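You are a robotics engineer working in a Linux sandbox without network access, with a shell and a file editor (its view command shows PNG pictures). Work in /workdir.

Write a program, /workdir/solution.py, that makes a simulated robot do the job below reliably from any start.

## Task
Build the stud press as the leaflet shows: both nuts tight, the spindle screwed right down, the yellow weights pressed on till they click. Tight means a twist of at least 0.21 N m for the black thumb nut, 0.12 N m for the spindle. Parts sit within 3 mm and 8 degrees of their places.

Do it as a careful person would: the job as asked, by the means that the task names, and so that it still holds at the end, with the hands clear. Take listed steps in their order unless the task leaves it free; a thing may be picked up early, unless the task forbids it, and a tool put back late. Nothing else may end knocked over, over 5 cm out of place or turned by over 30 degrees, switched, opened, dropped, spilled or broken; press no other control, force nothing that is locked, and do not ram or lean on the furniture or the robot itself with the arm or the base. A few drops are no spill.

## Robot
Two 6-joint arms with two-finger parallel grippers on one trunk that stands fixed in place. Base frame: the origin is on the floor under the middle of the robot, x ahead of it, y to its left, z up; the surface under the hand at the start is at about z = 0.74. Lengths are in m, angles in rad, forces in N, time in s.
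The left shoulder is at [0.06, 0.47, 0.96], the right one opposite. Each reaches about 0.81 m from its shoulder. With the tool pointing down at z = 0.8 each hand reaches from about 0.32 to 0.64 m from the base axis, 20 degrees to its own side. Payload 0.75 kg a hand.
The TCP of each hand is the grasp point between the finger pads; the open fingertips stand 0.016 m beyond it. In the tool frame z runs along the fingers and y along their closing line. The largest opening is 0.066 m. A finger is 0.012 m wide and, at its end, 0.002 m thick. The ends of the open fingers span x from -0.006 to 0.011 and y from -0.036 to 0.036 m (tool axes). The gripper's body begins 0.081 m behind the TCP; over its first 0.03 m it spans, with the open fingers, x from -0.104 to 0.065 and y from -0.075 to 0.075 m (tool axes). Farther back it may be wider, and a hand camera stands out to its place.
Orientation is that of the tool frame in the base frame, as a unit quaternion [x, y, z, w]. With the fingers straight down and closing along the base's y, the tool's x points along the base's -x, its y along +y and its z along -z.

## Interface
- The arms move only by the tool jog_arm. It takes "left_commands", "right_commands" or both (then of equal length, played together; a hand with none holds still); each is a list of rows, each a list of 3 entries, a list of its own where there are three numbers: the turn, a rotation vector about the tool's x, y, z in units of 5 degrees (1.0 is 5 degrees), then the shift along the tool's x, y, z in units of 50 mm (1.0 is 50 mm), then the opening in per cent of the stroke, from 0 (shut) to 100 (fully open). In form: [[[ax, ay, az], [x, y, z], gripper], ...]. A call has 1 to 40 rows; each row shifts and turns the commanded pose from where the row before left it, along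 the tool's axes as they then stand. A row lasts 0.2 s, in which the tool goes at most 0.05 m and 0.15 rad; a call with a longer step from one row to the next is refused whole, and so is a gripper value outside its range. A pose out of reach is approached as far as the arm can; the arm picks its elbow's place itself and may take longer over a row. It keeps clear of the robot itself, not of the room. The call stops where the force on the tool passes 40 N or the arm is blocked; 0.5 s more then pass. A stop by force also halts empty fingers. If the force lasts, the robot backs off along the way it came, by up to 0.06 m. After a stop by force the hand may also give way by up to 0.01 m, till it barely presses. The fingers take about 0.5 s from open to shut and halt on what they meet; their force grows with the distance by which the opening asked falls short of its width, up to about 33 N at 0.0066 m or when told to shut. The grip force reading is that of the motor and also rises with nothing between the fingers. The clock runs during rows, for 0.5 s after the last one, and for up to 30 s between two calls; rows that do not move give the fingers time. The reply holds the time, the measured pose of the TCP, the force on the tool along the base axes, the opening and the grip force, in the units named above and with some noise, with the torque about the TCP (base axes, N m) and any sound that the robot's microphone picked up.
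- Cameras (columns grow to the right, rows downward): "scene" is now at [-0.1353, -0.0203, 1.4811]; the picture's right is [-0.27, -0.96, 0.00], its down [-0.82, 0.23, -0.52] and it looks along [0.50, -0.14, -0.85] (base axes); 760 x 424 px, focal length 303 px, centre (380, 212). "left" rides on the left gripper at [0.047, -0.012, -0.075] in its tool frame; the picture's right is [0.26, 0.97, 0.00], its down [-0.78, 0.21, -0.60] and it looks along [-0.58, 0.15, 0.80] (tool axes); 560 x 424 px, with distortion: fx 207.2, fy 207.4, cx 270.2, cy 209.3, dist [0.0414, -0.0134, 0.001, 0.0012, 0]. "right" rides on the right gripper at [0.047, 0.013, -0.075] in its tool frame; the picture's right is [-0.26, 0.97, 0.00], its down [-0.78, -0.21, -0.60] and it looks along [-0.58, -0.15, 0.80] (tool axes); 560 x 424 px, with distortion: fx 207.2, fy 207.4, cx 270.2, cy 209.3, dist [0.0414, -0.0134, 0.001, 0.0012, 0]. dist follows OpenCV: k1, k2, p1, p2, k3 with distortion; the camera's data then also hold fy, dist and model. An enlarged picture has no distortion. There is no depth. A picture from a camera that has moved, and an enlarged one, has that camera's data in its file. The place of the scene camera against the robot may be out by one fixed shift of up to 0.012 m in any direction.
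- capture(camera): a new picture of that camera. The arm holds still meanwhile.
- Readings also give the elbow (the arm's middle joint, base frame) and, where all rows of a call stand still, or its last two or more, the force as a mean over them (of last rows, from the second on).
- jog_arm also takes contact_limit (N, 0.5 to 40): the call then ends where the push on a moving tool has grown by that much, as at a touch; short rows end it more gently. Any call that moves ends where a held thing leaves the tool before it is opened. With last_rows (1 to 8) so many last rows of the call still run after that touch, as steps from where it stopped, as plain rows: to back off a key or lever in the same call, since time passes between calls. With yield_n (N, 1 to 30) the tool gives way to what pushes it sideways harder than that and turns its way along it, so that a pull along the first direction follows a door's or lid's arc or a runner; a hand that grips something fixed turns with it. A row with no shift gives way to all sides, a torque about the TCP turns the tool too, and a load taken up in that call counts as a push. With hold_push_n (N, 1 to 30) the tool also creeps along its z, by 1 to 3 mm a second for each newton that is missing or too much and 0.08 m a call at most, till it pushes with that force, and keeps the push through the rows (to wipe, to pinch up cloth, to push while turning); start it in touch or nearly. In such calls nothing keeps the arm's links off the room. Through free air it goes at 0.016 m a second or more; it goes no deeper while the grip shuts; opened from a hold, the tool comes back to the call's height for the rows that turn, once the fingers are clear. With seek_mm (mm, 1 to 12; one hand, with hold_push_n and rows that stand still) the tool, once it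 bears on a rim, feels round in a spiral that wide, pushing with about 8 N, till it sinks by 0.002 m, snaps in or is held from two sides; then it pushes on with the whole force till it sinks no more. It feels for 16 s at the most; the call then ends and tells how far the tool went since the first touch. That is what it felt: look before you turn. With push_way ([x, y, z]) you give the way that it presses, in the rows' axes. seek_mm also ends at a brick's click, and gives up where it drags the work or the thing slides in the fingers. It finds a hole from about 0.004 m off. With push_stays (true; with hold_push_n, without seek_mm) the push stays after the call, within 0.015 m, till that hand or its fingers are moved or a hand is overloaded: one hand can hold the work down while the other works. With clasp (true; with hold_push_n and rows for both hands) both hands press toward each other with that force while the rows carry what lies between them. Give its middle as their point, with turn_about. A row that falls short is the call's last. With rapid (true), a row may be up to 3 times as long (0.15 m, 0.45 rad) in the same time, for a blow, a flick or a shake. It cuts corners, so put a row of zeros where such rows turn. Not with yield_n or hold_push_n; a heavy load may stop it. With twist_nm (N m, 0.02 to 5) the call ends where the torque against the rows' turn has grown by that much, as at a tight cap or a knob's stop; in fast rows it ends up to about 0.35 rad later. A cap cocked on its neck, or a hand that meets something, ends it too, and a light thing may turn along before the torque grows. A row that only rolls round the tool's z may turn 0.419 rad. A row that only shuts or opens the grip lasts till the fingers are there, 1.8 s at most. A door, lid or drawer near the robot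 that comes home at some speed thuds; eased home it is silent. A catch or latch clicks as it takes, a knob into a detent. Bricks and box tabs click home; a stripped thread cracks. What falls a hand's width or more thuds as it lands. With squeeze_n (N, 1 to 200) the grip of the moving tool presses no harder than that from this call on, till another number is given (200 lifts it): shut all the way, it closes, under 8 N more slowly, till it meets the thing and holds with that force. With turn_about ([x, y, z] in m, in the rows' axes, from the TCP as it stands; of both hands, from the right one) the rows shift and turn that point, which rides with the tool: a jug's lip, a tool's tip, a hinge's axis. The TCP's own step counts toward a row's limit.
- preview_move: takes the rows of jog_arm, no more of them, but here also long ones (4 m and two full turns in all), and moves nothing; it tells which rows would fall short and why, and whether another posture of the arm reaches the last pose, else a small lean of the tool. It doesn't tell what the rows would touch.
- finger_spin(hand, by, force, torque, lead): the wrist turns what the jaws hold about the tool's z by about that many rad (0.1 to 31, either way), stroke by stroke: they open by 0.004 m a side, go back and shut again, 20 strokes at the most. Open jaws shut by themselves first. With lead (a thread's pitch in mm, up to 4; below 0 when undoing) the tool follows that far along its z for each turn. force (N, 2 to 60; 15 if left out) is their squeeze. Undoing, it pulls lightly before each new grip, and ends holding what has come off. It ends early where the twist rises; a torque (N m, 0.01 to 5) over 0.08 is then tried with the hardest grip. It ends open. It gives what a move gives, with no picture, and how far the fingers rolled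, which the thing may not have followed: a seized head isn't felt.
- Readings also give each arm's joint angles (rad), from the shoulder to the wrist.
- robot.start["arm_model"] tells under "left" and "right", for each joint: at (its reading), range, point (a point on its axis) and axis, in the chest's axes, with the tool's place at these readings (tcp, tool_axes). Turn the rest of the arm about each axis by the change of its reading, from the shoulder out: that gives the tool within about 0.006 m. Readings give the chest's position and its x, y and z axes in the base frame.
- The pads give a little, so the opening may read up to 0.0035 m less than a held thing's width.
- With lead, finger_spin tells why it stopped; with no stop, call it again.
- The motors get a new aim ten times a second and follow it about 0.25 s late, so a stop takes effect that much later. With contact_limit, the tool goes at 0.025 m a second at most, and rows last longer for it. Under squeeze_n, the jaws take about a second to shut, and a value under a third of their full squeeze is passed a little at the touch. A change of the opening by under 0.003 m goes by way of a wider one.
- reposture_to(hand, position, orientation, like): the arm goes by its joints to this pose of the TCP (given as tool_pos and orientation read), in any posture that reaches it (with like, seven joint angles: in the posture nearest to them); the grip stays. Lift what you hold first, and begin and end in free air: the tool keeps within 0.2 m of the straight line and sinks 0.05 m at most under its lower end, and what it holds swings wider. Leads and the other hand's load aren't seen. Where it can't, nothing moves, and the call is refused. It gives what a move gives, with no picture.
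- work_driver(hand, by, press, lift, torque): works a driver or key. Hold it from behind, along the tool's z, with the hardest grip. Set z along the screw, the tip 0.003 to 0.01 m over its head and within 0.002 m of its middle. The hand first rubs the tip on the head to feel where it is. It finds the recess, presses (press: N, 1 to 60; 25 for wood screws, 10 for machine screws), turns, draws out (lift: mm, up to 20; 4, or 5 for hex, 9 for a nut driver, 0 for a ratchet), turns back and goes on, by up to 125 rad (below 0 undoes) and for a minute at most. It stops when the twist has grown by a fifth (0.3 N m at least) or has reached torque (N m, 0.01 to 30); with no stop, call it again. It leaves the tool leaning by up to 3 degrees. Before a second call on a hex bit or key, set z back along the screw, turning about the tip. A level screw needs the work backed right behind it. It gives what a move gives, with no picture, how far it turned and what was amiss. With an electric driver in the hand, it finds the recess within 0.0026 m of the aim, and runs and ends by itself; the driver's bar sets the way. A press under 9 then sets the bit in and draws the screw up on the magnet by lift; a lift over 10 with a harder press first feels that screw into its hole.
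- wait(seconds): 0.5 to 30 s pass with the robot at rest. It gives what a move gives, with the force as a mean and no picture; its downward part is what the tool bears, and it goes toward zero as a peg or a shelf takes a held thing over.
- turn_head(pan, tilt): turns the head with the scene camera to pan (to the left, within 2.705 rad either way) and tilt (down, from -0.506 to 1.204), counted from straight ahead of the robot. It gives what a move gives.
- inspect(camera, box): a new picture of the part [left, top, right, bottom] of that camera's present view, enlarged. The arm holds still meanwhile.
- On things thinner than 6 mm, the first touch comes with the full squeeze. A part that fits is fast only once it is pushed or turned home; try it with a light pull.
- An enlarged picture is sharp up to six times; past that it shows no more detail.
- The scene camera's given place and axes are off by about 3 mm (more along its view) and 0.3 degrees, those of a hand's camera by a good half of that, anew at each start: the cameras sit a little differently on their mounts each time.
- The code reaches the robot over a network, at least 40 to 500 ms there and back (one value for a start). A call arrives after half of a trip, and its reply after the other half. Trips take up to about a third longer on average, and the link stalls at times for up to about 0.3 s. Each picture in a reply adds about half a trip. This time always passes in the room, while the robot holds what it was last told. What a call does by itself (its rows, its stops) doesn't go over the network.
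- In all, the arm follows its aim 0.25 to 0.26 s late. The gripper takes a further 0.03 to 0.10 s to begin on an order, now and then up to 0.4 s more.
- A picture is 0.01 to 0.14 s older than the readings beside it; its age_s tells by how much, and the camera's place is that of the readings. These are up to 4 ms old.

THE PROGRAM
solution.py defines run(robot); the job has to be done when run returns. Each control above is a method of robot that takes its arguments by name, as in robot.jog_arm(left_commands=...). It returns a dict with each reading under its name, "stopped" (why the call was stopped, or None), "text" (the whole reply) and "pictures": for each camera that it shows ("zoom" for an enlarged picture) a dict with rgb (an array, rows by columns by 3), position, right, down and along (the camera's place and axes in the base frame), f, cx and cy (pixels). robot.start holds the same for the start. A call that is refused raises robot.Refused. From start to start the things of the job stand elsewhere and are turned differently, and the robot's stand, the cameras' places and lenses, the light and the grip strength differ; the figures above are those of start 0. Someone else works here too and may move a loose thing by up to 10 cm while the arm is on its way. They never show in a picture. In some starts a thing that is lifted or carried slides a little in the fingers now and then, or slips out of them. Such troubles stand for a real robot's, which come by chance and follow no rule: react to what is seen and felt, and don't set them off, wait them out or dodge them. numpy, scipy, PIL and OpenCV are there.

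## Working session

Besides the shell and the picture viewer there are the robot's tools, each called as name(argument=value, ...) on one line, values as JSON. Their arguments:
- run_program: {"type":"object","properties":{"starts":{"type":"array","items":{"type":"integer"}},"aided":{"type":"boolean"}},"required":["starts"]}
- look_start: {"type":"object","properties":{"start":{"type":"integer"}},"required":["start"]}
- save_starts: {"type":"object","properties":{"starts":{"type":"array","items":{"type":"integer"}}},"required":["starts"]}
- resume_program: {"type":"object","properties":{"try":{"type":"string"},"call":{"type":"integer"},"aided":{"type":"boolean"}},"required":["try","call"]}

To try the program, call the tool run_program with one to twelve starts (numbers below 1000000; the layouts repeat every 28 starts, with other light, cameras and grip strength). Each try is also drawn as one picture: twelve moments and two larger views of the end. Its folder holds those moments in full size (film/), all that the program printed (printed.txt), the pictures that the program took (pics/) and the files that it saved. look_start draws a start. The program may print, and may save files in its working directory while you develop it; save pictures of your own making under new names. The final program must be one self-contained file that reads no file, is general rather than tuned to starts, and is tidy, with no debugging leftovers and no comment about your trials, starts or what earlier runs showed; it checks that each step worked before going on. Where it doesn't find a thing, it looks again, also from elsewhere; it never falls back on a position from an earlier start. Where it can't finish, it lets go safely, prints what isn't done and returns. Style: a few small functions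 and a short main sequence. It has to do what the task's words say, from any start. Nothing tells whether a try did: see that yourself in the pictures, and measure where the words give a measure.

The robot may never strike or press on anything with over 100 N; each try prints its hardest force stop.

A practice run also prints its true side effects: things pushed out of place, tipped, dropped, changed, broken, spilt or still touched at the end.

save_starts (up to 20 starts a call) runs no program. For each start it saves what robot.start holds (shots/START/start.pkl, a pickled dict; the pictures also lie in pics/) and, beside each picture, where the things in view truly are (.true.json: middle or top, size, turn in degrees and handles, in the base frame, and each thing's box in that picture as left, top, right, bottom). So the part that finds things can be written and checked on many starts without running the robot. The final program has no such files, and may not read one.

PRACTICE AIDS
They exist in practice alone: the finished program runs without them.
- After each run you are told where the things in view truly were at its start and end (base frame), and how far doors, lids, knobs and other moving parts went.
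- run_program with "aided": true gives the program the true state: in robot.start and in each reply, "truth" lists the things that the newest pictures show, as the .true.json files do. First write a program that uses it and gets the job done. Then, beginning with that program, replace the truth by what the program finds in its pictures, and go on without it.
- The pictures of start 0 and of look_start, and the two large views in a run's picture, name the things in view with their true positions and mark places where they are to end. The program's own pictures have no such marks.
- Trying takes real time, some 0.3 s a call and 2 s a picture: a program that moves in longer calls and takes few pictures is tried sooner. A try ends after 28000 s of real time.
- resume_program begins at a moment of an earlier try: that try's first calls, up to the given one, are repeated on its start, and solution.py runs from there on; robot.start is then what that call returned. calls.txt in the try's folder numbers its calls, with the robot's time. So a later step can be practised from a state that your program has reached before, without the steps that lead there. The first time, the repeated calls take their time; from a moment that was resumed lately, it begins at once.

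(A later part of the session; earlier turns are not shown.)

```bash
cd /workdir; cat src/h_cell.py src/d_parts.py; cat dev/harness.py
```

```text
# ---------------------------------------------------------------- the robot at its bench

SEARCH_ORDER = ["bed", "block", 70 * MM, "cross bar", "ram plate", "rest", "spring", "weight", "fence", 36 * MM,
                "anvil", "nut", "bush", "washer", "spindle", "punch", 14 * MM]
SURE, LIKELY = 0.36, 0.22


class Cell:
    """The arms, the bench, and all that is known to stand on it."""

    def __init__(self, robot):
        self.robot, self.arms = robot, [Arm(robot, "left"), Arm(robot, "right")]
        self.things, self.phantoms, self.fixtures = [], [], [Thing("obstacle", np.eye(4), PLINTH)]
        self.wide = self.scene = self.bench = self.table = None

    def all(self, kind):
        return [thing for thing in self.things if thing.kind == kind]

    def the(self, kind):
        if not self.all(kind):
            raise Trouble(f"no {kind} is to be seen")
        return self.all(kind)[0]

    def lacks(self, kind):
        return kind in SHAPES and len(self.all(kind)) < 1 + (kind in TWICE)

    def besides(self, *things):
        return [thing for thing in self.things if thing not in things]

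    def other(self, arm):
        return self.arms[arm is self.arms[0]]

    @property
    def bed(self):
        return self.the("bed")

    @property
    def built(self):
        return [thing for thing in self.things if thing.fitted]

    @property
    def loose(self):
        return [thing for thing in self.things if thing.kind in PINCHES and not thing.fitted]

    def relocate(self, thing, T):
        """Corrects a thing's pose; the bed takes all that is on it along."""
        change = T @ inverse(thing.T)
        for moved in [thing] + self.built * (thing.kind == "bed"):
            moved.T = change @ moved.T


def parking(arm):
    return pointing_down((0.24, arm.side * 0.47, 1.10))


def learn_bench(cell):
    """Maps the bench and calibrates cameras and arms against each other."""
    for arm in cell.arms:
        arm.move(parking(arm), stride=0.045)
    cell.robot.turn_head(pan=0, tilt=0.9)
    cell.wide = View(cell.robot.capture(camera="scene")["pictures"]["scene"])
    bench, shots = BenchMap(scene_picture(cell.robot, cell.wide)), []
    for arm in cell.arms:
        tones = []
        for T in calibration_poses(arm):
            arm.move(T, stride=0.045, still=2)
            view = arm.snap()
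            found = bench.locate(view, [45, 12, 5])
            if found:
                shots.append((arm, arm.q, *found))
                tones.append(view.bench_tone)
        arm.move(parking(arm), stride=0.045)
        if len(tones) < 3:
            raise Trouble(f"the {arm.name} hand's camera doesn't make out the bench")
        arm.bench_tone = np.median(tones, 0)
    calibrate(cell.arms, cell.wide, shots)
    cell.table = find_table(cell.wide)
    cell.fixtures.append(cell.table)


def follow_bed(cell):
    """Finds the half-built press again, should it have been moved."""
    others = cell.besides(cell.bed, *cell.built)
    views, hiding = [cell.scene], [(thing.shape, thing.T) for thing in others]
    T, quality = refit(Group([cell.bed, *cell.built]), cell.bed.T, views, spreads(5, 0, 0, 3), hiding)
    sure, U = find("bed", views, others, cell.table)
    if sure > LIKELY:
        U = min(flips("bed", U), key=lambda V: norm(difference(V, T)))
        T, quality = max((T, quality), fit(Group([cell.bed, *cell.built]), U, views, spreads(8, 0, 0, 4), hiding), key=lambda found: found[1])
    if quality > LIKELY and norm(difference(T, cell.bed.T)[:3]) > 2 * MM:
        cell.relocate(cell.bed, T)


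def recheck(cell, thing):
    """Forgets a thing that isn't where it was. One that only the scene camera still sees there was something else."""
    others = cell.besides(thing)
    sure, T = judged(thing.kind, thing.T, [cell.scene], others, 5)
    share, free = coverage(thing.kind, thing.T, cell.scene, others)
    moved = share < 0.4 * free - 0.1 or sure > SURE and norm(carry(T, thing.shape.middle) - thing.middle) > 4 * MM
    if moved or thing.doubted:
        cell.things.remove(thing)
        cell.phantoms += [thing] * (not moved and thing.kind != "bed")


def viewpoints(cell, hint):
    """Arms and their poses for a look at a hinted place, and then at the whole bench."""
    spots = [(arm, (x, arm.side * y, BENCH + 0.17), -arm.side * yaw)
             for x, yaw in ((0.53, 2.75), (0.5, 0), (0.36, 0)) for arm in cell.arms for y in (0.44, 0.17)]
    if hint is not None:
        arm = min(cell.arms, key=lambda arm: reach_of(arm, hint))
        spots = [(arm, hint + EZ * 0.13, np.arctan2(*(hint - arm.points[1])[1::-1]))] + spots
    for arm, position, yaw in spots:
        poses = [arm.drawn_in(raised(pointing_down(position, yaw), height)) for height in (0, 0.04)]
        yield from [(arm, T) for T in poses if strain(cell, arm, T, STROKE, EZ * MM) < 5][:1]


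def look_round(cell, kind, known, hint):
    """Seeks with the hands' cameras a part that the scene camera doesn't show well."""
    for arm, T in viewpoints(cell, hint):
        arm.opening = STROKE
        travel(cell, arm, T)
        view = arm.look(cell.bench)
        sure, T = find(kind, [view], known, cell.table)
        if sure > LIKELY:
            close = arm.zoom(view, carry(T, SHAPES[kind].middle), SHAPES[kind].radius + 0.02)
            sure, T = find(kind, [view, close], known, cell.table)
        if sure > SURE:
            return T
    return None


def seek(cell, kind):
    """The pose of one more thing of this kind, or None."""
    phantoms = [thing for thing in cell.phantoms if thing.kind == kind]
    sure, T = find(kind, [cell.scene], cell.things + phantoms, cell.table)
    likely = T if sure > LIKELY else None
    if sure > SURE or kind not in PINCHES:
        return likely
    known = [thing for thing in cell.things if thing.kind in SHAPES or thing.shape.radius > 0.1]
    found = look_round(cell, kind, known, None if likely is None else carry(T, SHAPES[kind].middle))
    if found is None and phantoms:
        cell.phantoms = [thing for thing in cell.phantoms if thing not in phantoms]
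        return phantoms[0].T if likely is None else likely
    return likely if found is None else found


def survey(cell):
    """Checks what is known against a new scene picture, and seeks the parts that are missing."""
    for arm in cell.arms:
        park(cell, arm)
    cell.scene = scene_picture(cell.robot, cell.wide)
    cell.bench = BenchMap(cell.scene)
    cell.things = cell.besides(*cell.all("obstacle"))
    if cell.built:
        follow_bed(cell)
    for thing in cell.besides(*cell.built, *cell.all("bed") * bool(cell.built)):
        recheck(cell, thing)
    for kind in SEARCH_ORDER:
        if kind not in SHAPES:
            cell.things += find_clutter(cell.scene, cell.things, cell.table, kind)
        while cell.lacks(kind):
            T = seek(cell, kind)
            if T is None:
                break
            thing = Thing(kind, T)
            cell.things = [other for other in cell.things if other.kind in SHAPES or other.shape.radius > 0.1
                           or other.shape.distance(thing.middle[None]) > 0] + [thing]


# ---------------------------------------------------------------- moving among things

CRAMPED = 30


def gaps(cell, arm, q, gap, ignore=(), loaded=False):
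    """For each thing, how near the arm comes to it."""
    bodies = arm.bodies(q, gap)[:2 + loaded]
    return np.array([min(clearance(shape, T, thing.shape, thing.T) for shape, T in bodies)
                     for thing in cell.besides(*ignore) + cell.fixtures])


def route(arm, end, height):
    """Joint readings for going up to a height, across, and down to the readings end."""
    legs, q = [], arm.q
    for foot in (arm.q, end):
        T = arm.tool_at(foot)
        T = arm.drawn_in(raised(T, height - T[2, 3])) if height > T[2, 3] + 1e-4 else T
        top = arm.joints_for(T, foot, True)
        legs.append(None if top is None else arm.line(T, q, 0.035, top))
        if legs[-1] is None:
            return None
        q = top
    legs.append(arm.line(arm.tool_at(end), q, 0.025, end))
    return legs if legs[-1] else None


def fly(cell, arm, goal):
    """Takes the tool to the pose goal on the lowest clear route."""
    end, found, lowest = arm.posture(goal), None, max(arm.tool[2, 3], goal[2, 3])
    for height in [] if end is None else np.r_[lowest, np.arange(lowest + 0.025, BENCH + 0.33, 0.025)]:
        found = route(arm, end, height) or found
        if found and all(gaps(cell, arm, q, max(arm.opening, arm.gap), loaded=True).min() > 16 * MM for q in found[1][-2::-1]):
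            break
    if not found:
        raise Trouble(f"the {arm.name} arm finds no way there")
    up, across, down = found
    if not arm.follow(up + up[-1:] * (len(up) > 1) + across + across[-1:] * (len(down) > 1) + down, still=1):
        raise Trouble(f"the {arm.name} arm was {arm.reply['stopped']}")


def parked(arm):
    return norm(difference(parking(arm), arm.tool)) < 0.1


def park(cell, arm):
    if not parked(arm):
        fly(cell, arm, parking(arm))


def travel(cell, arm, goal):
    park(cell, cell.other(arm))
    fly(cell, arm, goal)


def strain(cell, arm, T, gap, way, ignore=(), limit=np.inf):
    """How awkward it is to hold the tool at T and to draw it back by the shift way; infinite if it can't be done."""
    back = pose(T[:3, 3] + way, T[:3, :3])
    stretch = max(arm.stretch(T), arm.stretch(back), 0.94)
    cost = ((stretch - 0.94) / 0.03) ** 2 + 0.2 * (1 + T[0, 0])
    q = arm.posture(T) if T[2, 2] < -0.55 and stretch < 0.985 and cost < limit else None
    if q is None or arm.joints_for(back, q) is None:
        return np.inf
    cost += (q[5] / 3.5) ** 4 + (max(abs(q[5]) - 2.7, 0) / 0.15) ** 2 + (max(0.7 - q[4], 0) / 0.3) ** 2
    for part in (0, 0.5, 1):
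        between = arm.joints_for(pose(T[:3, 3] + way * part, T[:3, :3]), q, True)
        room = np.zeros(1) if between is None else gaps(cell, arm, between, gap, ignore)
        cost += np.sum(np.maximum(11 * MM - room, 0) ** 2) / (6 * MM) ** 2 / (1 + 3 * part) + CRAMPED * (room.min() < 2.5 * MM)
        if room.min() < -1 * MM or cost > limit:
            return np.inf
    return cost


def easiest(options, cost_of, limit=np.inf):
    """The least cost under the limit, and its option; cost_of is told the cost to beat."""
    found = np.inf, None
    for option in options:
        cost = cost_of(option, limit)
        if cost < limit:
            found, limit = (cost, option), cost - 0.05
    return found


# ---------------------------------------------------------------- the parts (mm, z up from each part's foot)

POST, PIN, PIN_ROW, ARM_PIN = 58, 26, 44, 48
DECK, SHOULDER, POST_TOP = 21.5, 121, 154
SIDES = (-1, 1)
SHAPES = {
    "bed": Shape(brick(169.5, 107.5, 0, DECK, 0, 6),
                 *[solid for s in SIDES for solid in (Round(13.7, DECK, SHOULDER, s * POST, bevel=1),
                                                      Round(7.8, SHOULDER, POST_TOP, s * POST, bevel=1, sunk=True),
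                                                      Round(5.8, DECK, 33.5, s * PIN, PIN_ROW, bevel=1.5))],
                 rims=[(13.1, DECK, 0, 0)]),
    "anvil": Shape(Round(24, 11, 25, bevel=1), Round(12, 0, 11, sunk=True)),
    "fence": Shape(brick(84, 18, 0, 15.7), rims=[(7.5, 15.7, s * PIN, 0) for s in SIDES]),
    "spring": Shape(Round(26, 0, 45, bevel=1), rims=[(15.2, 45, 0, 0)]),
    "bush": Shape(Round(26.7, 0, 4.5, bevel=0.5), Round(20, 4.5, 17, bevel=2), rims=[(14.8, 17, 0, 0)]),
    "ram plate": Shape(brick(151.5, 37.7, 0, 12), rims=[(13.1, 12, 0, 0)] + [(21.4, 12, s * POST, 0) for s in SIDES]),
    "punch": Shape(Round(22, 30, 50, bevel=1.5), Round(12, 0, 30, sunk=True)),
    "cross bar": Shape(brick(151.7, 31.8, 0, 14), Round(21.5, 12, 16, sunk=True),
                       rims=[(12.7, 16, 0, 0)] + [(9.2, 14, s * POST, 0) for s in SIDES]),
    "washer": Shape(Round(22, 0, 4, bevel=0.6), rims=[(9, 4, 0, 0)]),
    "nut": Shape(Round(27.6, 0, 14.3, bevel=0.7, sunk=True), rims=[(8.6, 14.3, 0, 0)]),
    "spindle": Shape(brick(115, 12, 63.5, 71), Round(21.5, 56.5, 74.5, bevel=1), Round(12, 0, 56.5, sunk=True),
                     *[Round(5.8, 71, 82.5, s * ARM_PIN, bevel=1.5) for s in SIDES]),
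    "weight": Shape(Ball(29.8, 11.5)),
    "block": Shape(brick(210, 56, 0, 42), rims=[(13, 42, x, 0) for x in (-60, 25, 80)]),
    "rest": Shape(brick(100, 40, 0, 4.5)),
}
PAINT = {"bed": ["blue"], "anvil": ["black"], "fence": ["white", "steel"], "spring": ["red"], "bush": ["brass", "yellow"],
         "ram plate": ["white", "steel"], "punch": ["steel", "black", "white", "shade"], "cross bar": ["blue"], "washer": ["steel", "white"],
         "nut": ["black"], "spindle": ["black", "steel"], "weight": ["yellow"], "block": ["wood"], "rest": ["wood", "brass"]}
TWICE = {"spring", "bush", "washer", "nut", "weight"}
FLAT = {"fence", "ram plate", "cross bar", "bed", "block"}
THREADED = {"nut", "spindle"}
ROUND = TWICE | {"anvil", "punch"}

TIP = 16.5
HAND_BODY = [brick(43, 153, -99, -70), brick(24, 48, -89, -66, 52), brick(72, 46, -139, -91, -75),
             brick(20, 30, -113, -82, -30), brick(80, 60, -240, -99)]
FOREARM = Shape(Round(76, -35, 260))
PLINTH = Shape(brick(400, 1300, 500, 835, -15))


@lru_cache(maxsize=None)
def hand_shape(gap, short=0):
    """The gripper in tool axes, with its fingers gap mm apart and short mm taken off their tips."""
    sections = [(TIP - short, -2.5, 9.5, 0, 2), (-36, -20, 20, 4, 22), (-49, -25, 28, 5, 26), (-58, -28, 30, 6, 27),
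                (-70, -21, 21, 7, 27)]
    fingers = [Solid([(x, side * (gap / 2 + y), z) for z, x0, x1, y0, y1 in part for x in (x0, x1) for y in (y0, y1)])
               for side in SIDES for part in (sections[:2], sections[1:])]
    return Shape(*fingers, *HAND_BODY)


import sys,os,time,pickle,glob,io,traceback; sys.path.insert(0,'/workdir/dev')
from rec import Rec
np.set_printoptions(precision=1,suppress=True,linewidth=190)
R=None; CELL=None; T0=time.time()
def note(*a):
    with open('log.txt','a') as f: print(f'[{R.calls:4d} {R.clock:6.0f}]',*a,file=f)
def packed(v): return dict(T=v.T,focal=v.focal,centre=v.centre,dist=v.dist,size=v.size,bench_tone=v.__dict__.get('bench_tone'),rgb=cv2.imencode('.jpg',v.rgb,[1,96])[1],blocked=cv2.imencode('.png',v.blocked)[1])
def unpacked(d):
    v=View.__new__(View); v.__dict__.update(d); v.rgb=cv2.imdecode(d['rgb'],1); v.blocked=cv2.imdecode(d['blocked'],0); return v
def kind_of(shape): return next((k for k,v in SHAPES.items() if v is shape),None)
def flat_things(things): return [(t.kind,t.T,t.shape.corners if t.kind=='obstacle' else None,STEPS.index(t.fitted) if t.fitted else None) for t in things]
def unflat(th):
    out=[Thing(k,T,None if c is None else Shape(Solid(c/MM))) for k,T,c,f in th]
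    for t,x in zip(out,th): t.fitted=None if x[3] is None else STEPS[x[3]]
    return out
def logged(path):
    d=pickle.load(open(sorted(glob.glob('/workdir/runs/'+path+'*.pkl'))[0],'rb')); d['views']=[unpacked(v) for v in d['views']]; return d
def said(a): return ' | '.join(l for l in a.reply['text'].split('\n') if not l.startswith(('left_','right_','chest','head','clock')))[:300]
def brief(x):
    if isinstance(x,Cell): return ''
    if isinstance(x,Arm): return x.name[0].upper()
    if isinstance(x,Thing): return f'{x.kind}@{np.round(x.T[:3,3]/MM).astype(int).tolist()}'+(f'/{lean(x.T)/DEG:.0f}' if lean(x.T)>0.1 else '')
    if isinstance(x,Hold): return f'hold{x.angle/DEG:.0f}~{x.awkward:.0f}w{x.width/MM:.0f}'
    if isinstance(x,Step): return f'step{STEPS.index(x)}:{x.kind}'
    if isinstance(x,np.ndarray) and x.shape==(4,4): return ''
    if isinstance(x,(list,tuple)): return '['+' '.join(filter(None,[brief(y) for y in x[:3]]))+']'
    if isinstance(x,(float,np.floating)): return f'{x:.4g}'
    return str(x)
def traced(name,after=None,enter=True):
    f=globals()[name]
    def g(*a,**k):
        if enter: note('>',name,*filter(None,[brief(x) for x in a]))
        try: r=f(*a,**k)
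        except Exception as e:
            if not hasattr(e,'told'):
                e.told=True; note('TROUBLE',name,repr(e))
                if not isinstance(e,Trouble): note(traceback.format_exc()[-900:])
                dump_state('trouble')
            raise
        if after: after(r,*a,**k)
        return r
    globals()[name]=g
def dump_state(tag,views=()):
    c=CELL; pickle.dump(dict(things=flat_things(c.things),table=c.table and c.table.shape.corners,truth=R.truth,views=[packed(v) for v in views],
        arms=[dict(q=a.q,fix=a.fix,offsets=a.offsets,mount=a.mount,gap=a.gap,load=a.load and a.load.kind,load_pose=a.load_pose) for a in c.arms]),open(f's{R.calls:04d}_{tag}.pkl','wb'))
_refit=refit
def refit(shape,T,views,spread,others=()):
    U,q=_refit(shape,T,views,spread,others); tag=sys._getframe(1).f_code.co_name; kind=kind_of(shape.members[0][0] if isinstance(shape,Group) else shape); d=difference(U,T)
    note('   ',tag,kind,U[:3,3]/MM,'lean %.1f'%(lean(U)/DEG),'d',d[:3]/MM,d[3:]/DEG,'q %.2f'%q)
    pickle.dump(dict(kind=kind,T0=T,T=U,spread=spread,others=[(kind_of(s),V) for s,V in others if kind_of(s)],views=[packed(v) for v in views]),open(f'v{R.calls:04d}_{tag}_{kind.replace(" ","")}.pkl','wb'))
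    return U,q
_find=find
def find(kind,views,things,table):
    q,T=_find(kind,views,things,table); hand=views[0].dist.any()
    if hand or q<0.4: note('    find',kind,'hand' if hand else '','%.2f'%q,None if T is None else (T[:3,3]/MM,round(lean(T)/DEG)))
    if hand and len(views)==1: dump_state('look_'+kind.replace(' ',''),views)
    return q,T
def state(a,place=None):
    s=f"F {a.read('force')} T {np.round(a.read('torque')*1000)} gap {a.gap/MM:.1f} {a.reply['stopped'] or ''}"
    if place is not None and a.load: d=difference(carried(a),place); s=f'{d[:3]/MM} {d[3:]/DEG} '+s
    return s
_init=Cell.__init__
def _cell(s,robot):
    global CELL; CELL=s; _init(s,robot)
Cell.__init__=_cell
def _surveyed(r,cell):
    note('  bed',brief(cell.bed) if cell.all('bed') else None,'%.0f'%(heading(cell.bed.T)/DEG) if cell.all('bed') else '','lacks',[k for k in SHAPES if cell.lacks(k)],'clutter',len(cell.all('obstacle'))); dump_state('survey',[cell.scene])
traced('learn_bench'); traced('survey',_surveyed); traced('do_step',lambda r,c,s:note('DONE',brief(s),'cpu %.0f real %.0f'%(time.process_time(),time.time()-T0)))
for _n in ('pick','set_down','shift','tow','look_round','clear_hands','screw_down','tighten','line_up'): traced(_n)
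traced('free_hand',enter=False); traced('let_go',enter=False); traced('park',enter=False)
traced('peck',lambda r,a,place,gate:note('   peck %.1f'%(gate/MM),bool(r),state(a,place)),False)
traced('push_home',lambda r,a,step,place,h:note('   home %.1f'%(h/MM),state(a,place),a.snapped),False)
traced('stroke',lambda r,a,t,most,rate,tw,**o:note('   stroke',tw,o,r,LAST['twist']),False)
traced('height_of',lambda r,c,a,t:note('   height %.1f'%(r/MM),'yaw %.0f'%(wrapped(heading(t.T)-heading(c.bed.T),np.pi)/DEG)),False)
_play=Arm.play; PLAYS=[]; LAST={}
def _logged_play(a,rows,**o):
    q0=a.q; c=a.command; ok=_play(a,rows,**o); text=a.reply['text']
    PLAYS.append(dict(call=R.calls,arm=a.name,q0=q0,q=a.q,c=c,sag=a.sag,n=len(rows),o=o,ok=ok,F=a.read('force'),T=a.read('torque'),clock=R.clock,said=said(a),tool=a.tool,gap=a.gap,opening=a.opening,grip=a.read('grasp_force')))
    if 'twist_nm' in o: LAST['twist']=f"rolled {a.wound()-a.wound(q0):.2f} grip {a.read('grasp_force'):.0f} "+state(a)
    elif not ok or 'heard' in text or 'out of reach' in text: note('   !',a.name,said(a),state(a))
    return ok
Arm.play=_logged_play
_run=run
class Enough(BaseException): pass
_clear=clear_hands; FAILS=[]
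def clear_hands(cell):
    FAILS.append(R.clock)
    if len(FAILS)>CAP[0] or R.clock>CAP[1]: raise Enough
    _clear(cell)
CAP=(5,2300)
traced('haul',lambda r,a,end:note('   hauled, left',difference(end,a.tool)[:3]/MM,state(a)),False)
def run(robot):
    global R
    R=Rec(robot)
    try: _run(R); dump_state('end'); note('END')
    except Enough: dump_state('end'); note('GAVE UP'); print('dev cap reached')
    finally: pickle.dump(PLAYS,open('plays.pkl','wb'))
```

```bash
cd /workdir; grep -n "" runs/030_start0/log.txt | sed -n '1,90p' | cut -c1-200 | grep -v "find " | tail -60
```

```text
31:[ 141    226]    hauled, left [ 4.9 -1.8 -2.4] F [ -1.1 -22.2  -0.4] T [380. -60.  40.] gap 13.9 
32:[ 144    230] > survey
33:[ 151    235]   bed bed@[324, 3, 740] 111 lacks [] clutter 5
34:[ 151    235] > pick L anvil@[556, 164, 771] hold22~0w24
35:[ 154    253]     measure anvil [555.3 164.  771. ] lean 0.0 d [-1.   0.3  0. ] [0. 0. 0.] q 0.61
36:[ 158    256]     measure anvil [555.5 163.9 771. ] lean 0.0 d [ 0.1 -0.1  0. ] [0. 0. 0.] q 0.64
37:[ 163    259]     measure anvil [554.8 164.  771.6] lean 0.7 d [-0.7  0.1  0.6] [ 0.7 -0.2 -0. ] q 0.70
38:[ 167    265]     check_load anvil [323.8   2.7 773.1] lean 0.7 d [0.2 0.1 0.2] [ 0.2 -0.6  0. ] q 0.62
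39:[ 168    265]     sight bed [324.3   2.6 740. ] lean 0.0 d [-0.1  0.1  0. ] [0.  0.  0.2] q 0.47
40:[ 173    270]    peck 11.0 True [ 0.9 -0.1  7.8] [ 0.6  0.3 -0.2] F [-2.2  2.7  1.3] T [ 90.  30. -20.] gap 22.6 
41:[ 174    271]    home 0.0 [ 0.8 -0.2  0.4] [-0.1  0.2  0. ] F [ 2.5 -1.   4.8] T [ 90. -10.  20.] gap 22.6  False
42:[ 179    275]     measure anvil [324.5   2.7 754.5] lean 0.7 d [0.2 0.1 4. ] [ 0.4  0.5 -0. ] q 0.62
43:[ 179    275] TROUBLE do_step Trouble("the anvil doesn't sit right")
44:[ 179    275] > clear_hands
45:[ 185    285] > survey
46:[ 191    285]   bed bed@[324, 3, 740] 112 lacks [] clutter 5
47:[ 191    285] > do_step step0:anvil
48:[ 191    285] > pick L anvil@[324, 3, 755] hold22~0w24
49:[ 194    299]     measure anvil [324.3   3.  754.5] lean 0.7 d [-0.2  0.3  0. ] [0. 0. 0.] q 0.58
50:[ 199    303]     measure anvil [324.2   2.3 754.5] lean 0.7 d [-0.  -0.7  0. ] [0. 0. 0.] q 0.56
51:[ 205    307]     measure anvil [324.8   2.7 754.6] lean 2.6 d [0.6 0.3 0. ] [ 2.  -1.6  0. ] q 0.59
52:[ 209    310]     check_load anvil [324.1   5.1 773.8] lean 2.6 d [-0.2 -0.1  0.3] [-0.9  2.6 -0.1] q 0.64
53:[ 210    310]     sight bed [324.4   2.8 740. ] lean 0.0 d [0.1 0.2 0. ] [ 0.  0. -0.] q 0.46
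54:[ 216    316]    peck 11.0 True [-0.2 -0.   8.2] [ 0.3  0.2 -0.1] F [-1.5  2.4 -0.2] T [80. 20. 30.] gap 22.7 
55:[ 220    325] TROUBLE push_home Trouble("the anvil doesn't go home")
56:[ 220    325] > clear_hands
57:[ 221    326] > set_down L
58:[ 223    326]     check_load anvil [325.7   2.4 754.3] lean 5.0 d [1.3 0.6 0.3] [ 2.2 -4.8  0.2] q 0.61
59:[ 226    331]     check_load anvil [397.2 261.8 756.2] lean 1.3 d [ 0.1 -0.   0. ] [ 0.1  0.1 -0. ] q 0.65
60:[ 234    338]     measure anvil [403.4 257.3 740. ] lean 0.0 d [-1.7  0.   0. ] [0. 0. 0.] q 0.59
61:[ 236    344] > survey
62:[ 242    344]   bed bed@[324, 3, 740] 112 lacks [] clutter 5
63:[ 242    344] > do_step step0:anvil
64:[ 242    344] > pick L anvil@[403, 257, 740] hold22~0w24
65:[ 245    359]     measure anvil [403.4 257.2 740. ] lean 0.0 d [ 0.1 -0.1  0. ] [0. 0. 0.] q 0.60
66:[ 249    362]     measure anvil [403.7 257.3 740. ] lean 0.0 d [0.2 0.1 0. ] [0. 0. 0.] q 0.58
67:[ 255    366]     measure anvil [403.9 257.2 740. ] lean 0.4 d [ 0.2 -0.1  0. ] [ 0.3 -0.2  0. ] q 0.58
68:[ 259    373]     check_load anvil [321.1   4.5 768.1] lean 0.9 d [-0.1  0.   0. ] [-0.   0.4 -0. ] q 0.62
69:[ 260    373]     sight bed [324.3   2.9 740. ] lean 0.0 d [-0.1  0.   0. ] [ 0.  0. -0.] q 0.41
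70:[ 265    378]    peck 11.0 True [-0.3  0.8  3.6] [ 0.1  0.5 -0. ] F [-3.   2.8  0.6] T [ 0. 80. 30.] gap 22.3 
71:[ 266    379]    home 0.0 [ 1.  -0.2  0.5] [-0.1  0.2 -0.1] F [ 1.4 -0.5 10.7] T [200. 240. -40.] gap 22.3  False
72:[ 271    382]     measure anvil [325.    2.9 754.6] lean 0.5 d [0.6 0.  4.1] [0.2 0.5 0. ] q 0.62
73:[ 271    382] TROUBLE do_step Trouble("the anvil doesn't sit right")
74:[ 271    382] > clear_hands
75:[ 277    393] > survey
76:[ 283    393]   bed bed@[324, 3, 740] 111 lacks [] clutter 5
77:[ 283    393] > do_step step0:anvil
78:[ 283    393] > pick L anvil@[325, 3, 755] hold22~0w24
79:[ 286    409]     measure anvil [325.    2.8 754.6] lean 0.5 d [ 0.1 -0.1  0. ] [0. 0. 0.] q 0.62
80:[ 289    410]     measure anvil [324.9   2.7 754.6] lean 0.5 d [-0.2 -0.   0. ] [0. 0. 0.] q 0.57
81:[ 299    418]     measure anvil [324.2   3.2 754.6] lean 0.4 d [-0.7  0.5 -0. ] [-0.1 -0.1 -0. ] q 0.57
82:[ 303    422]     check_load anvil [324.3   2.4 773.3] lean 0.6 d [ 0.  -0.1  0.3] [ 0.1  0.2 -0. ] q 0.62
83:[ 304    422]     sight bed [324.3   2.8 740. ] lean 0.0 d [-0.  -0.1  0. ] [0.  0.  0.1] q 0.45
84:[ 311    428]    peck 11.0 True [-0.3  0.2  7.4] [ 0.4  0.7 -0.2] F [-2.5  4.   0.5] T [-50. -50.   0.] gap 22.7 
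85:[ 315    437] TROUBLE push_home Trouble("the anvil doesn't go home")
86:[ 315    437] > clear_hands
87:[ 316    438] > set_down L
88:[ 318    438]     check_load anvil [324.8   1.9 754.1] lean 0.5 d [ 0.1  0.2 -0.1] [ 0.2 -0.4  0. ] q 0.57
89:[ 321    444]     check_load anvil [400.1 260.6 760. ] lean 1.3 d [ 0.1 -0.   0.2] [ 0.2  0.  -0. ] q 0.64
90:[ 329    450]     measure anvil [399.4 260.2 740. ] lean 0.0 d [-1.1 -0.1  0. ] [0. 0. 0.] q 0.62
```

```bash
cd /workdir; cat dev/pl.py; cat dev/rec.py; cat dev/show.py; cat dev/off.py
```

```text
"""pl.py run first last : the arm's calls"""
import pickle,sys,numpy as np
np.set_printoptions(precision=1,suppress=True,linewidth=190)
for p in pickle.load(open(f'/workdir/runs/{sys.argv[1]}/plays.pkl','rb')):
    if int(sys.argv[2])<=p['call']<=int(sys.argv[3]):
        T=p['tool']; print(p['call'],'%.0f'%p['clock'],p['arm'][0],'n',p['n'],T[:3,3]*1000,'z',np.round(T[:3,2]*57.3,1)[:2],'F',p['F'],'T',np.round(p['T']*100).astype(int),'gap %.1f/%.0f g%.0f'%(p['gap']*1000,p['opening']*1000,p['grip']),p['o'] or '', '' if p['ok'] else p['said'][:110])
import numpy as np
class Rec:
    """counts calls, keeps the latest truth"""
    def __init__(s,robot): s._r=robot; s.start=robot.start; s.Refused=robot.Refused; s.calls=0; s.clock=0; s.truth={}; s._t(robot.start)
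    def _t(s,r):
        s.clock=r.get('clock',s.clock)
        for t in r.get('truth',[]):
            L=s.truth.setdefault(t['name'],[])
            L[:]=[u for u in L if np.hypot(*(np.array(u['centre'])-t['centre'])[:2])>0.012]+[t]
    def __getattr__(s,n):
        if n.startswith('__'): raise AttributeError(n)
        def f(**k):
            r=getattr(s._r,n)(**k); s.calls+=1; s._t(r); s.last=r; return r
        return f
"""show.py cols scale run/prefix ... : logged fits with their outlines -> pics/m.png ; prefix ending in :0 or :1 picks one view"""
from off import *
ims=[]
for p in sys.argv[3:]:
    p,_,k=p.partition(':'); d=logged(p)
    for v in (d['views'][int(k):int(k)+1] if k else d['views']):
        im=overlay(v,[(t.shape,t.T) for t in unflat(d['things'])] if 'things' in d else [(SHAPES[d['kind']],d['T'])],[(SHAPES[a],b) for a,b in d.get('others',[])])
        im=cv2.resize(im,None,fx=float(sys.argv[2]),fy=float(sys.argv[2]),interpolation=cv2.INTER_AREA); cv2.putText(im,p[3:],(3,12),0,0.45,(255,255,0),1); ims.append(im)
mont(ims,'pics/m.png',int(sys.argv[1]))
"""offline access to logged runs"""
import sys,os; sys.path.insert(0,'/workdir'); sys.path.insert(0,'/workdir/dev')
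from lib import *
_h=open('/workdir/dev/harness.py').read(); exec(_h[_h.index('def packed'):_h.index('def said')],globals())
class Bot:
    Refused=Exception
    def __init__(s,n): s.start=pickle.load(open(f'/workdir/shots/{n}/start.pkl','rb'))
def state(path):
    d=logged(path); c=Cell(Bot(0)); c.things=unflat(d['things']); c.table=Thing('obstacle',np.eye(4),Shape(Solid(d['table']/MM))); c.fixtures.append(c.table); c.views=d['views']; c.truth=d['truth']
    for a,x in zip(c.arms,d['arms']):
        a.__dict__.update(x); a.load=x['load'] and Thing(x['load'],np.eye(4))
    return c
def overlay(v,items,others=(),gamma=0.8):
    im=(255*(v.rgb/255.)**gamma).astype(np.uint8)
    for s,T in items:
        for x,y in v.project(s.outline(T,v,others)[0])[::2]: cv2.circle(im,(int(x*16),int(y*16)),14,(255,0,255),-1,cv2.LINE_AA,4)
    return im
```

```bash
cd /workdir; cat > /tmp/a.py <<'E'
from off import *
import glob
for s in (0,1,4,6,8,9,11,13):
    for f in sorted(glob.glob(f'/workdir/runs/030_start{s}/s*_*.pkl')):
        if 'look' in f: continue
        d=pickle.load(open(f,'rb'))
        t=d['truth']
        an=[k for k in t if 'anvil' in k]; bd=[k for k in t if 'bed' in k]
        print(s,f.split('/')[-1],[ (u['centre'],) for k in an for u in t[k][-1:]],[ (u['centre'],u.get('size')) for k in bd for u in t[k][-1:]],[np.round(x[1][:3,3]*1000,1) for x in d['things'] if x[0]=='anvil'])
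        if s not in (0,1) and int(f.split('/')[-1][1:5])>400: break
E
./py /tmp/a.py 2>&1 | cut -c1-220 | tail -50; ./py dev/show.py 4 0.6 030_start0/v0179 030_start0/v0271 030_start11/v0$(grep -m3 "measure anvil" runs/030_start11/log.txt | tail -1 | cut -c3-5) ; grep "anvil" runs/030_start11/log.txt | cut -c1-170; grep -h "home 0.0" runs/030_start*/log.txt | head -0
```

```text
0 s0385_survey.pkl [([0.409, 0.259, 0.752],)] [([0.327, 0.0, 0.817], [0.17, 0.108, 0.154])] [array([399.9, 259.2, 740. ])]
0 s0410_end.pkl [([0.332, 0.002, 0.764],)] [([0.327, 0.0, 0.817], [0.17, 0.108, 0.154])] []
0 s0410_trouble.pkl [([0.332, 0.002, 0.764],)] [([0.327, 0.0, 0.817], [0.17, 0.108, 0.154])] []
1 s0045_survey.pkl [([0.463, 0.297, 0.783],)] [([0.468, 0.15, 0.817], [0.17, 0.108, 0.154])] [array([465.4, 298. , 771. ])]
1 s0130_survey.pkl [([0.463, 0.297, 0.783],)] [([0.326, 0.118, 0.817], [0.17, 0.108, 0.154])] [array([465.4, 298. , 771. ])]
1 s0213_survey.pkl [([0.463, 0.297, 0.783],)] [([0.271, 0.002, 0.817], [0.17, 0.108, 0.154])] [array([465.4, 298. , 771. ])]
1 s0245_trouble.pkl [([0.265, 0.001, 0.764],)] [([0.271, 0.002, 0.817], [0.17, 0.108, 0.154])] []
1 s0268_survey.pkl [([0.28, 0.137, 0.752],)] [([0.271, 0.002, 0.817], [0.17, 0.108, 0.154])] [array([282.2, 138.3, 740. ])]
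1 s0294_trouble.pkl [([0.265, 0.001, 0.764],)] [([0.271, 0.002, 0.817], [0.17, 0.108, 0.154])] []
1 s0316_survey.pkl [([0.277, 0.139, 0.752],)] [([0.271, 0.002, 0.817], [0.17, 0.108, 0.154])] [array([279.4, 139.5, 740. ])]
1 s0344_trouble.pkl [([0.265, 0.001, 0.764],)] [([0.271, 0.002, 0.817], [0.17, 0.108, 0.154])] []
1 s0366_survey.pkl [([0.278, 0.137, 0.752],)] [([0.271, 0.002, 0.817], [0.17, 0.108, 0.154])] [array([280.8, 137.1, 740. ])]
1 s0403_trouble.pkl [([0.265, 0.001, 0.763],)] [([0.271, 0.002, 0.817], [0.17, 0.108, 0.154])] []
1 s0427_survey.pkl [([0.28, 0.137, 0.752],)] [([0.271, 0.002, 0.817], [0.17, 0.108, 0.154])] [array([282.7, 137.8, 740. ])]
1 s0459_trouble.pkl [([0.265, 0.001, 0.764],)] [([0.271, 0.002, 0.817], [0.17, 0.108, 0.154])] []
1 s0483_survey.pkl [([0.278, 0.14, 0.752],)] [([0.271, 0.002, 0.817], [0.17, 0.108, 0.154])] [array([280.5, 140.4, 740. ])]
1 s0569_end.pkl [([0.265, 0.001, 0.764],)] [([0.271, 0.002, 0.817], [0.17, 0.108, 0.154])] []
1 s0569_trouble.pkl [([0.265, 0.001, 0.764],)] [([0.271, 0.002, 0.817], [0.17, 0.108, 0.154])] []
4 s0048_survey.pkl [([0.533, 0.295, 0.783],)] [([0.522, 0.143, 0.817], [0.17, 0.108, 0.154])] [array([531.7, 300.4, 771. ])]
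4 s0106_survey.pkl [([0.533, 0.295, 0.783],)] [([0.383, 0.112, 0.817], [0.17, 0.108, 0.154])] [array([531.7, 300.4, 771. ])]
4 s0219_survey.pkl [([0.533, 0.295, 0.783],)] [([0.324, 0.008, 0.817], [0.17, 0.108, 0.154])] [array([531.7, 300.4, 771. ])]
4 s0234_trouble.pkl [([0.318, 0.008, 0.763],)] [([0.324, 0.008, 0.817], [0.17, 0.108, 0.154])] []
4 s0246_survey.pkl [([0.318, 0.008, 0.763],)] [([0.324, 0.008, 0.817], [0.17, 0.108, 0.154])] [array([317.8,  10.9, 750.5])]
4 s0623_trouble.pkl [([0.318, 0.008, 0.763],)] [([0.324, 0.008, 0.817], [0.17, 0.108, 0.154])] [array([317.7,  11. , 750.5])]
6 s0051_survey.pkl [([0.517, 0.207, 0.783],)] [([0.462, 0.045, 0.817], [0.17, 0.108, 0.154])] [array([523.7, 207.2, 771. ])]
6 s0164_survey.pkl [([0.518, 0.207, 0.783],)] [([0.322, 0.113, 0.817], [0.17, 0.108, 0.154])] [array([523.7, 207.2, 771. ])]
6 s0258_survey.pkl [([0.518, 0.207, 0.783],)] [([0.345, 0.007, 0.817], [0.17, 0.108, 0.154])] [array([523.7, 207.2, 771. ])]
6 s0363_trouble.pkl [([0.34, 0.004, 0.763],)] [([0.345, 0.007, 0.817], [0.17, 0.108, 0.154])] [array([346.7,   5.3, 750.5])]
6 s0375_survey.pkl [([0.34, 0.004, 0.763],)] [([0.345, 0.007, 0.817], [0.17, 0.108, 0.154])] [array([346.7,   5.3, 750.5])]
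6 s0411_trouble.pkl [([0.34, 0.004, 0.763],)] [([0.345, 0.007, 0.817], [0.17, 0.108, 0.154])] [array([346.7,   5.3, 750.5])]
8 s0042_survey.pkl [([0.578, 0.053, 0.783],)] [([0.422, -0.034, 0.817], [0.17, 0.108, 0.154])] [array([577.6,  45.9, 771. ])]
8 s0094_survey.pkl [([0.578, 0.053, 0.783],)] [([0.357, 0.007, 0.817], [0.17, 0.108, 0.154])] [array([577.6,  45.9, 771. ])]
8 s0115_survey.pkl [([0.578, 0.053, 0.783],)] [([0.33, 0.0, 0.817], [0.17, 0.108, 0.154])] [array([577.6,  45.9, 771. ])]
8 s0893_trouble.pkl [([0.325, -0.002, 0.763],)] [([0.331, 0.0, 0.817], [0.17, 0.108, 0.154])] [array([325.1,  -6. , 750.5])]
9 s0042_survey.pkl [([0.543, 0.206, 0.783],)] [([0.5, 0.026, 0.817], [0.17, 0.108, 0.154])] [array([542.3, 206.5, 771. ])]
9 s0099_survey.pkl [([0.543, 0.206, 0.783],)] [([0.368, 0.067, 0.817], [0.17, 0.108, 0.154])] [array([542.3, 206.5, 771. ])]
9 s0145_survey.pkl [([0.543, 0.206, 0.783],)] [([0.356, 0.111, 0.817], [0.17, 0.108, 0.154])] [array([542.3, 206.5, 771. ])]
9 s0203_survey.pkl [([0.543, 0.206, 0.783],)] [([0.329, 0.002, 0.817], [0.17, 0.108, 0.154])] [array([542.3, 206.5, 771. ])]
9 s0873_trouble.pkl [([0.324, 0.004, 0.763],)] [([0.329, 0.002, 0.817], [0.17, 0.108, 0.154])] [array([323.2,   4.6, 750.5])]
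11 s0042_survey.pkl [([0.535, 0.121, 0.783],)] [([0.568, -0.11, 0.817], [0.17, 0.108, 0.154])] [array([538.9, 119.2, 771. ])]
11 s0065_survey.pkl [([0.535, 0.121, 0.783],)] [([0.509, -0.107, 0.817], [0.17, 0.108, 0.154])] [array([538.9, 119.2, 771. ])]
11 s0086_survey.pkl [([0.535, 0.121, 0.783],)] [([0.504, -0.096, 0.817], [0.17, 0.108, 0.154])] [array([538.9, 119.2, 771. ])]
11 s0174_survey.pkl [([0.535, 0.121, 0.783],)] [([0.374, -0.097, 0.817], [0.17, 0.108, 0.154])] [array([538.9, 119.2, 771. ])]
11 s0196_survey.pkl [([0.535, 0.121, 0.783],)] [([0.352, -0.058, 0.817], [0.17, 0.108, 0.154])] [array([538.9, 119.2, 771. ])]
11 s0245_survey.pkl [([0.535, 0.121, 0.783],)] [([0.348, 0.003, 0.817], [0.17, 0.108, 0.154])] [array([538.9, 119.2, 771. ])]
11 s1246_end.pkl [([0.353, 0.006, 0.763],)] [([0.348, 0.003, 0.817], [0.17, 0.108, 0.154])] [array([356.6,   4.8, 750.5])]
13 s0042_survey.pkl [([0.487, 0.193, 0.783],)] [([0.397, 0.015, 0.817], [0.17, 0.108, 0.154])] [array([481. , 190.7, 771. ])]
13 s0095_survey.pkl [([0.487, 0.193, 0.783],)] [([0.353, -0.017, 0.817], [0.17, 0.108, 0.154])] [array([481. , 190.7, 771. ])]
13 s0147_survey.pkl [([0.487, 0.193, 0.783],)] [([0.326, 0.004, 0.817], [0.17, 0.108, 0.154])] [array([481. , 190.7, 771. ])]
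13 s0483_trouble.pkl [([0.332, 0.005, 0.763],)] [([0.326, 0.004, 0.817], [0.17, 0.108, 0.154])] [array([325.8,   3.2, 750.5])]
[  42     76] > do_step step0:anvil
[ 245    405] > pick L anvil@[539, 119, 771] hold22~0w24
[ 248    426]     measure anvil [538.2 119.4 771. ] lean 0.0 d [-0.7  0.2  0. ] [0. 0. 0.] q 0.65
[ 253    430]     measure anvil [538.2 119.3 771. ] lean 0.0 d [-0.  -0.1  0. ] [0. 0. 0.] q 0.66
[ 262    438]     measure anvil [538.4 119.  771.4] lean 0.4 d [ 0.2 -0.3  0.4] [-0.1  0.4 -0. ] q 0.73
[ 266    444]     check_load anvil [352.    3.9 773. ] lean 0.4 d [-0.1  0.   0.2] [ 0.   0.2 -0. ] q 0.70
[ 277    453]     check_load anvil [353.4   6.8 764.2] lean 0.6 d [-0.1  0.   0. ] [0.  0.1 0. ] q 0.70
[ 293    469]     measure anvil [355.8   5.3 751.2] lean 0.6 d [0.6 0.2 0.7] [0.1 0.6 0. ] q 0.67
[ 293    469] DONE step0:anvil cpu 94 real 515
```

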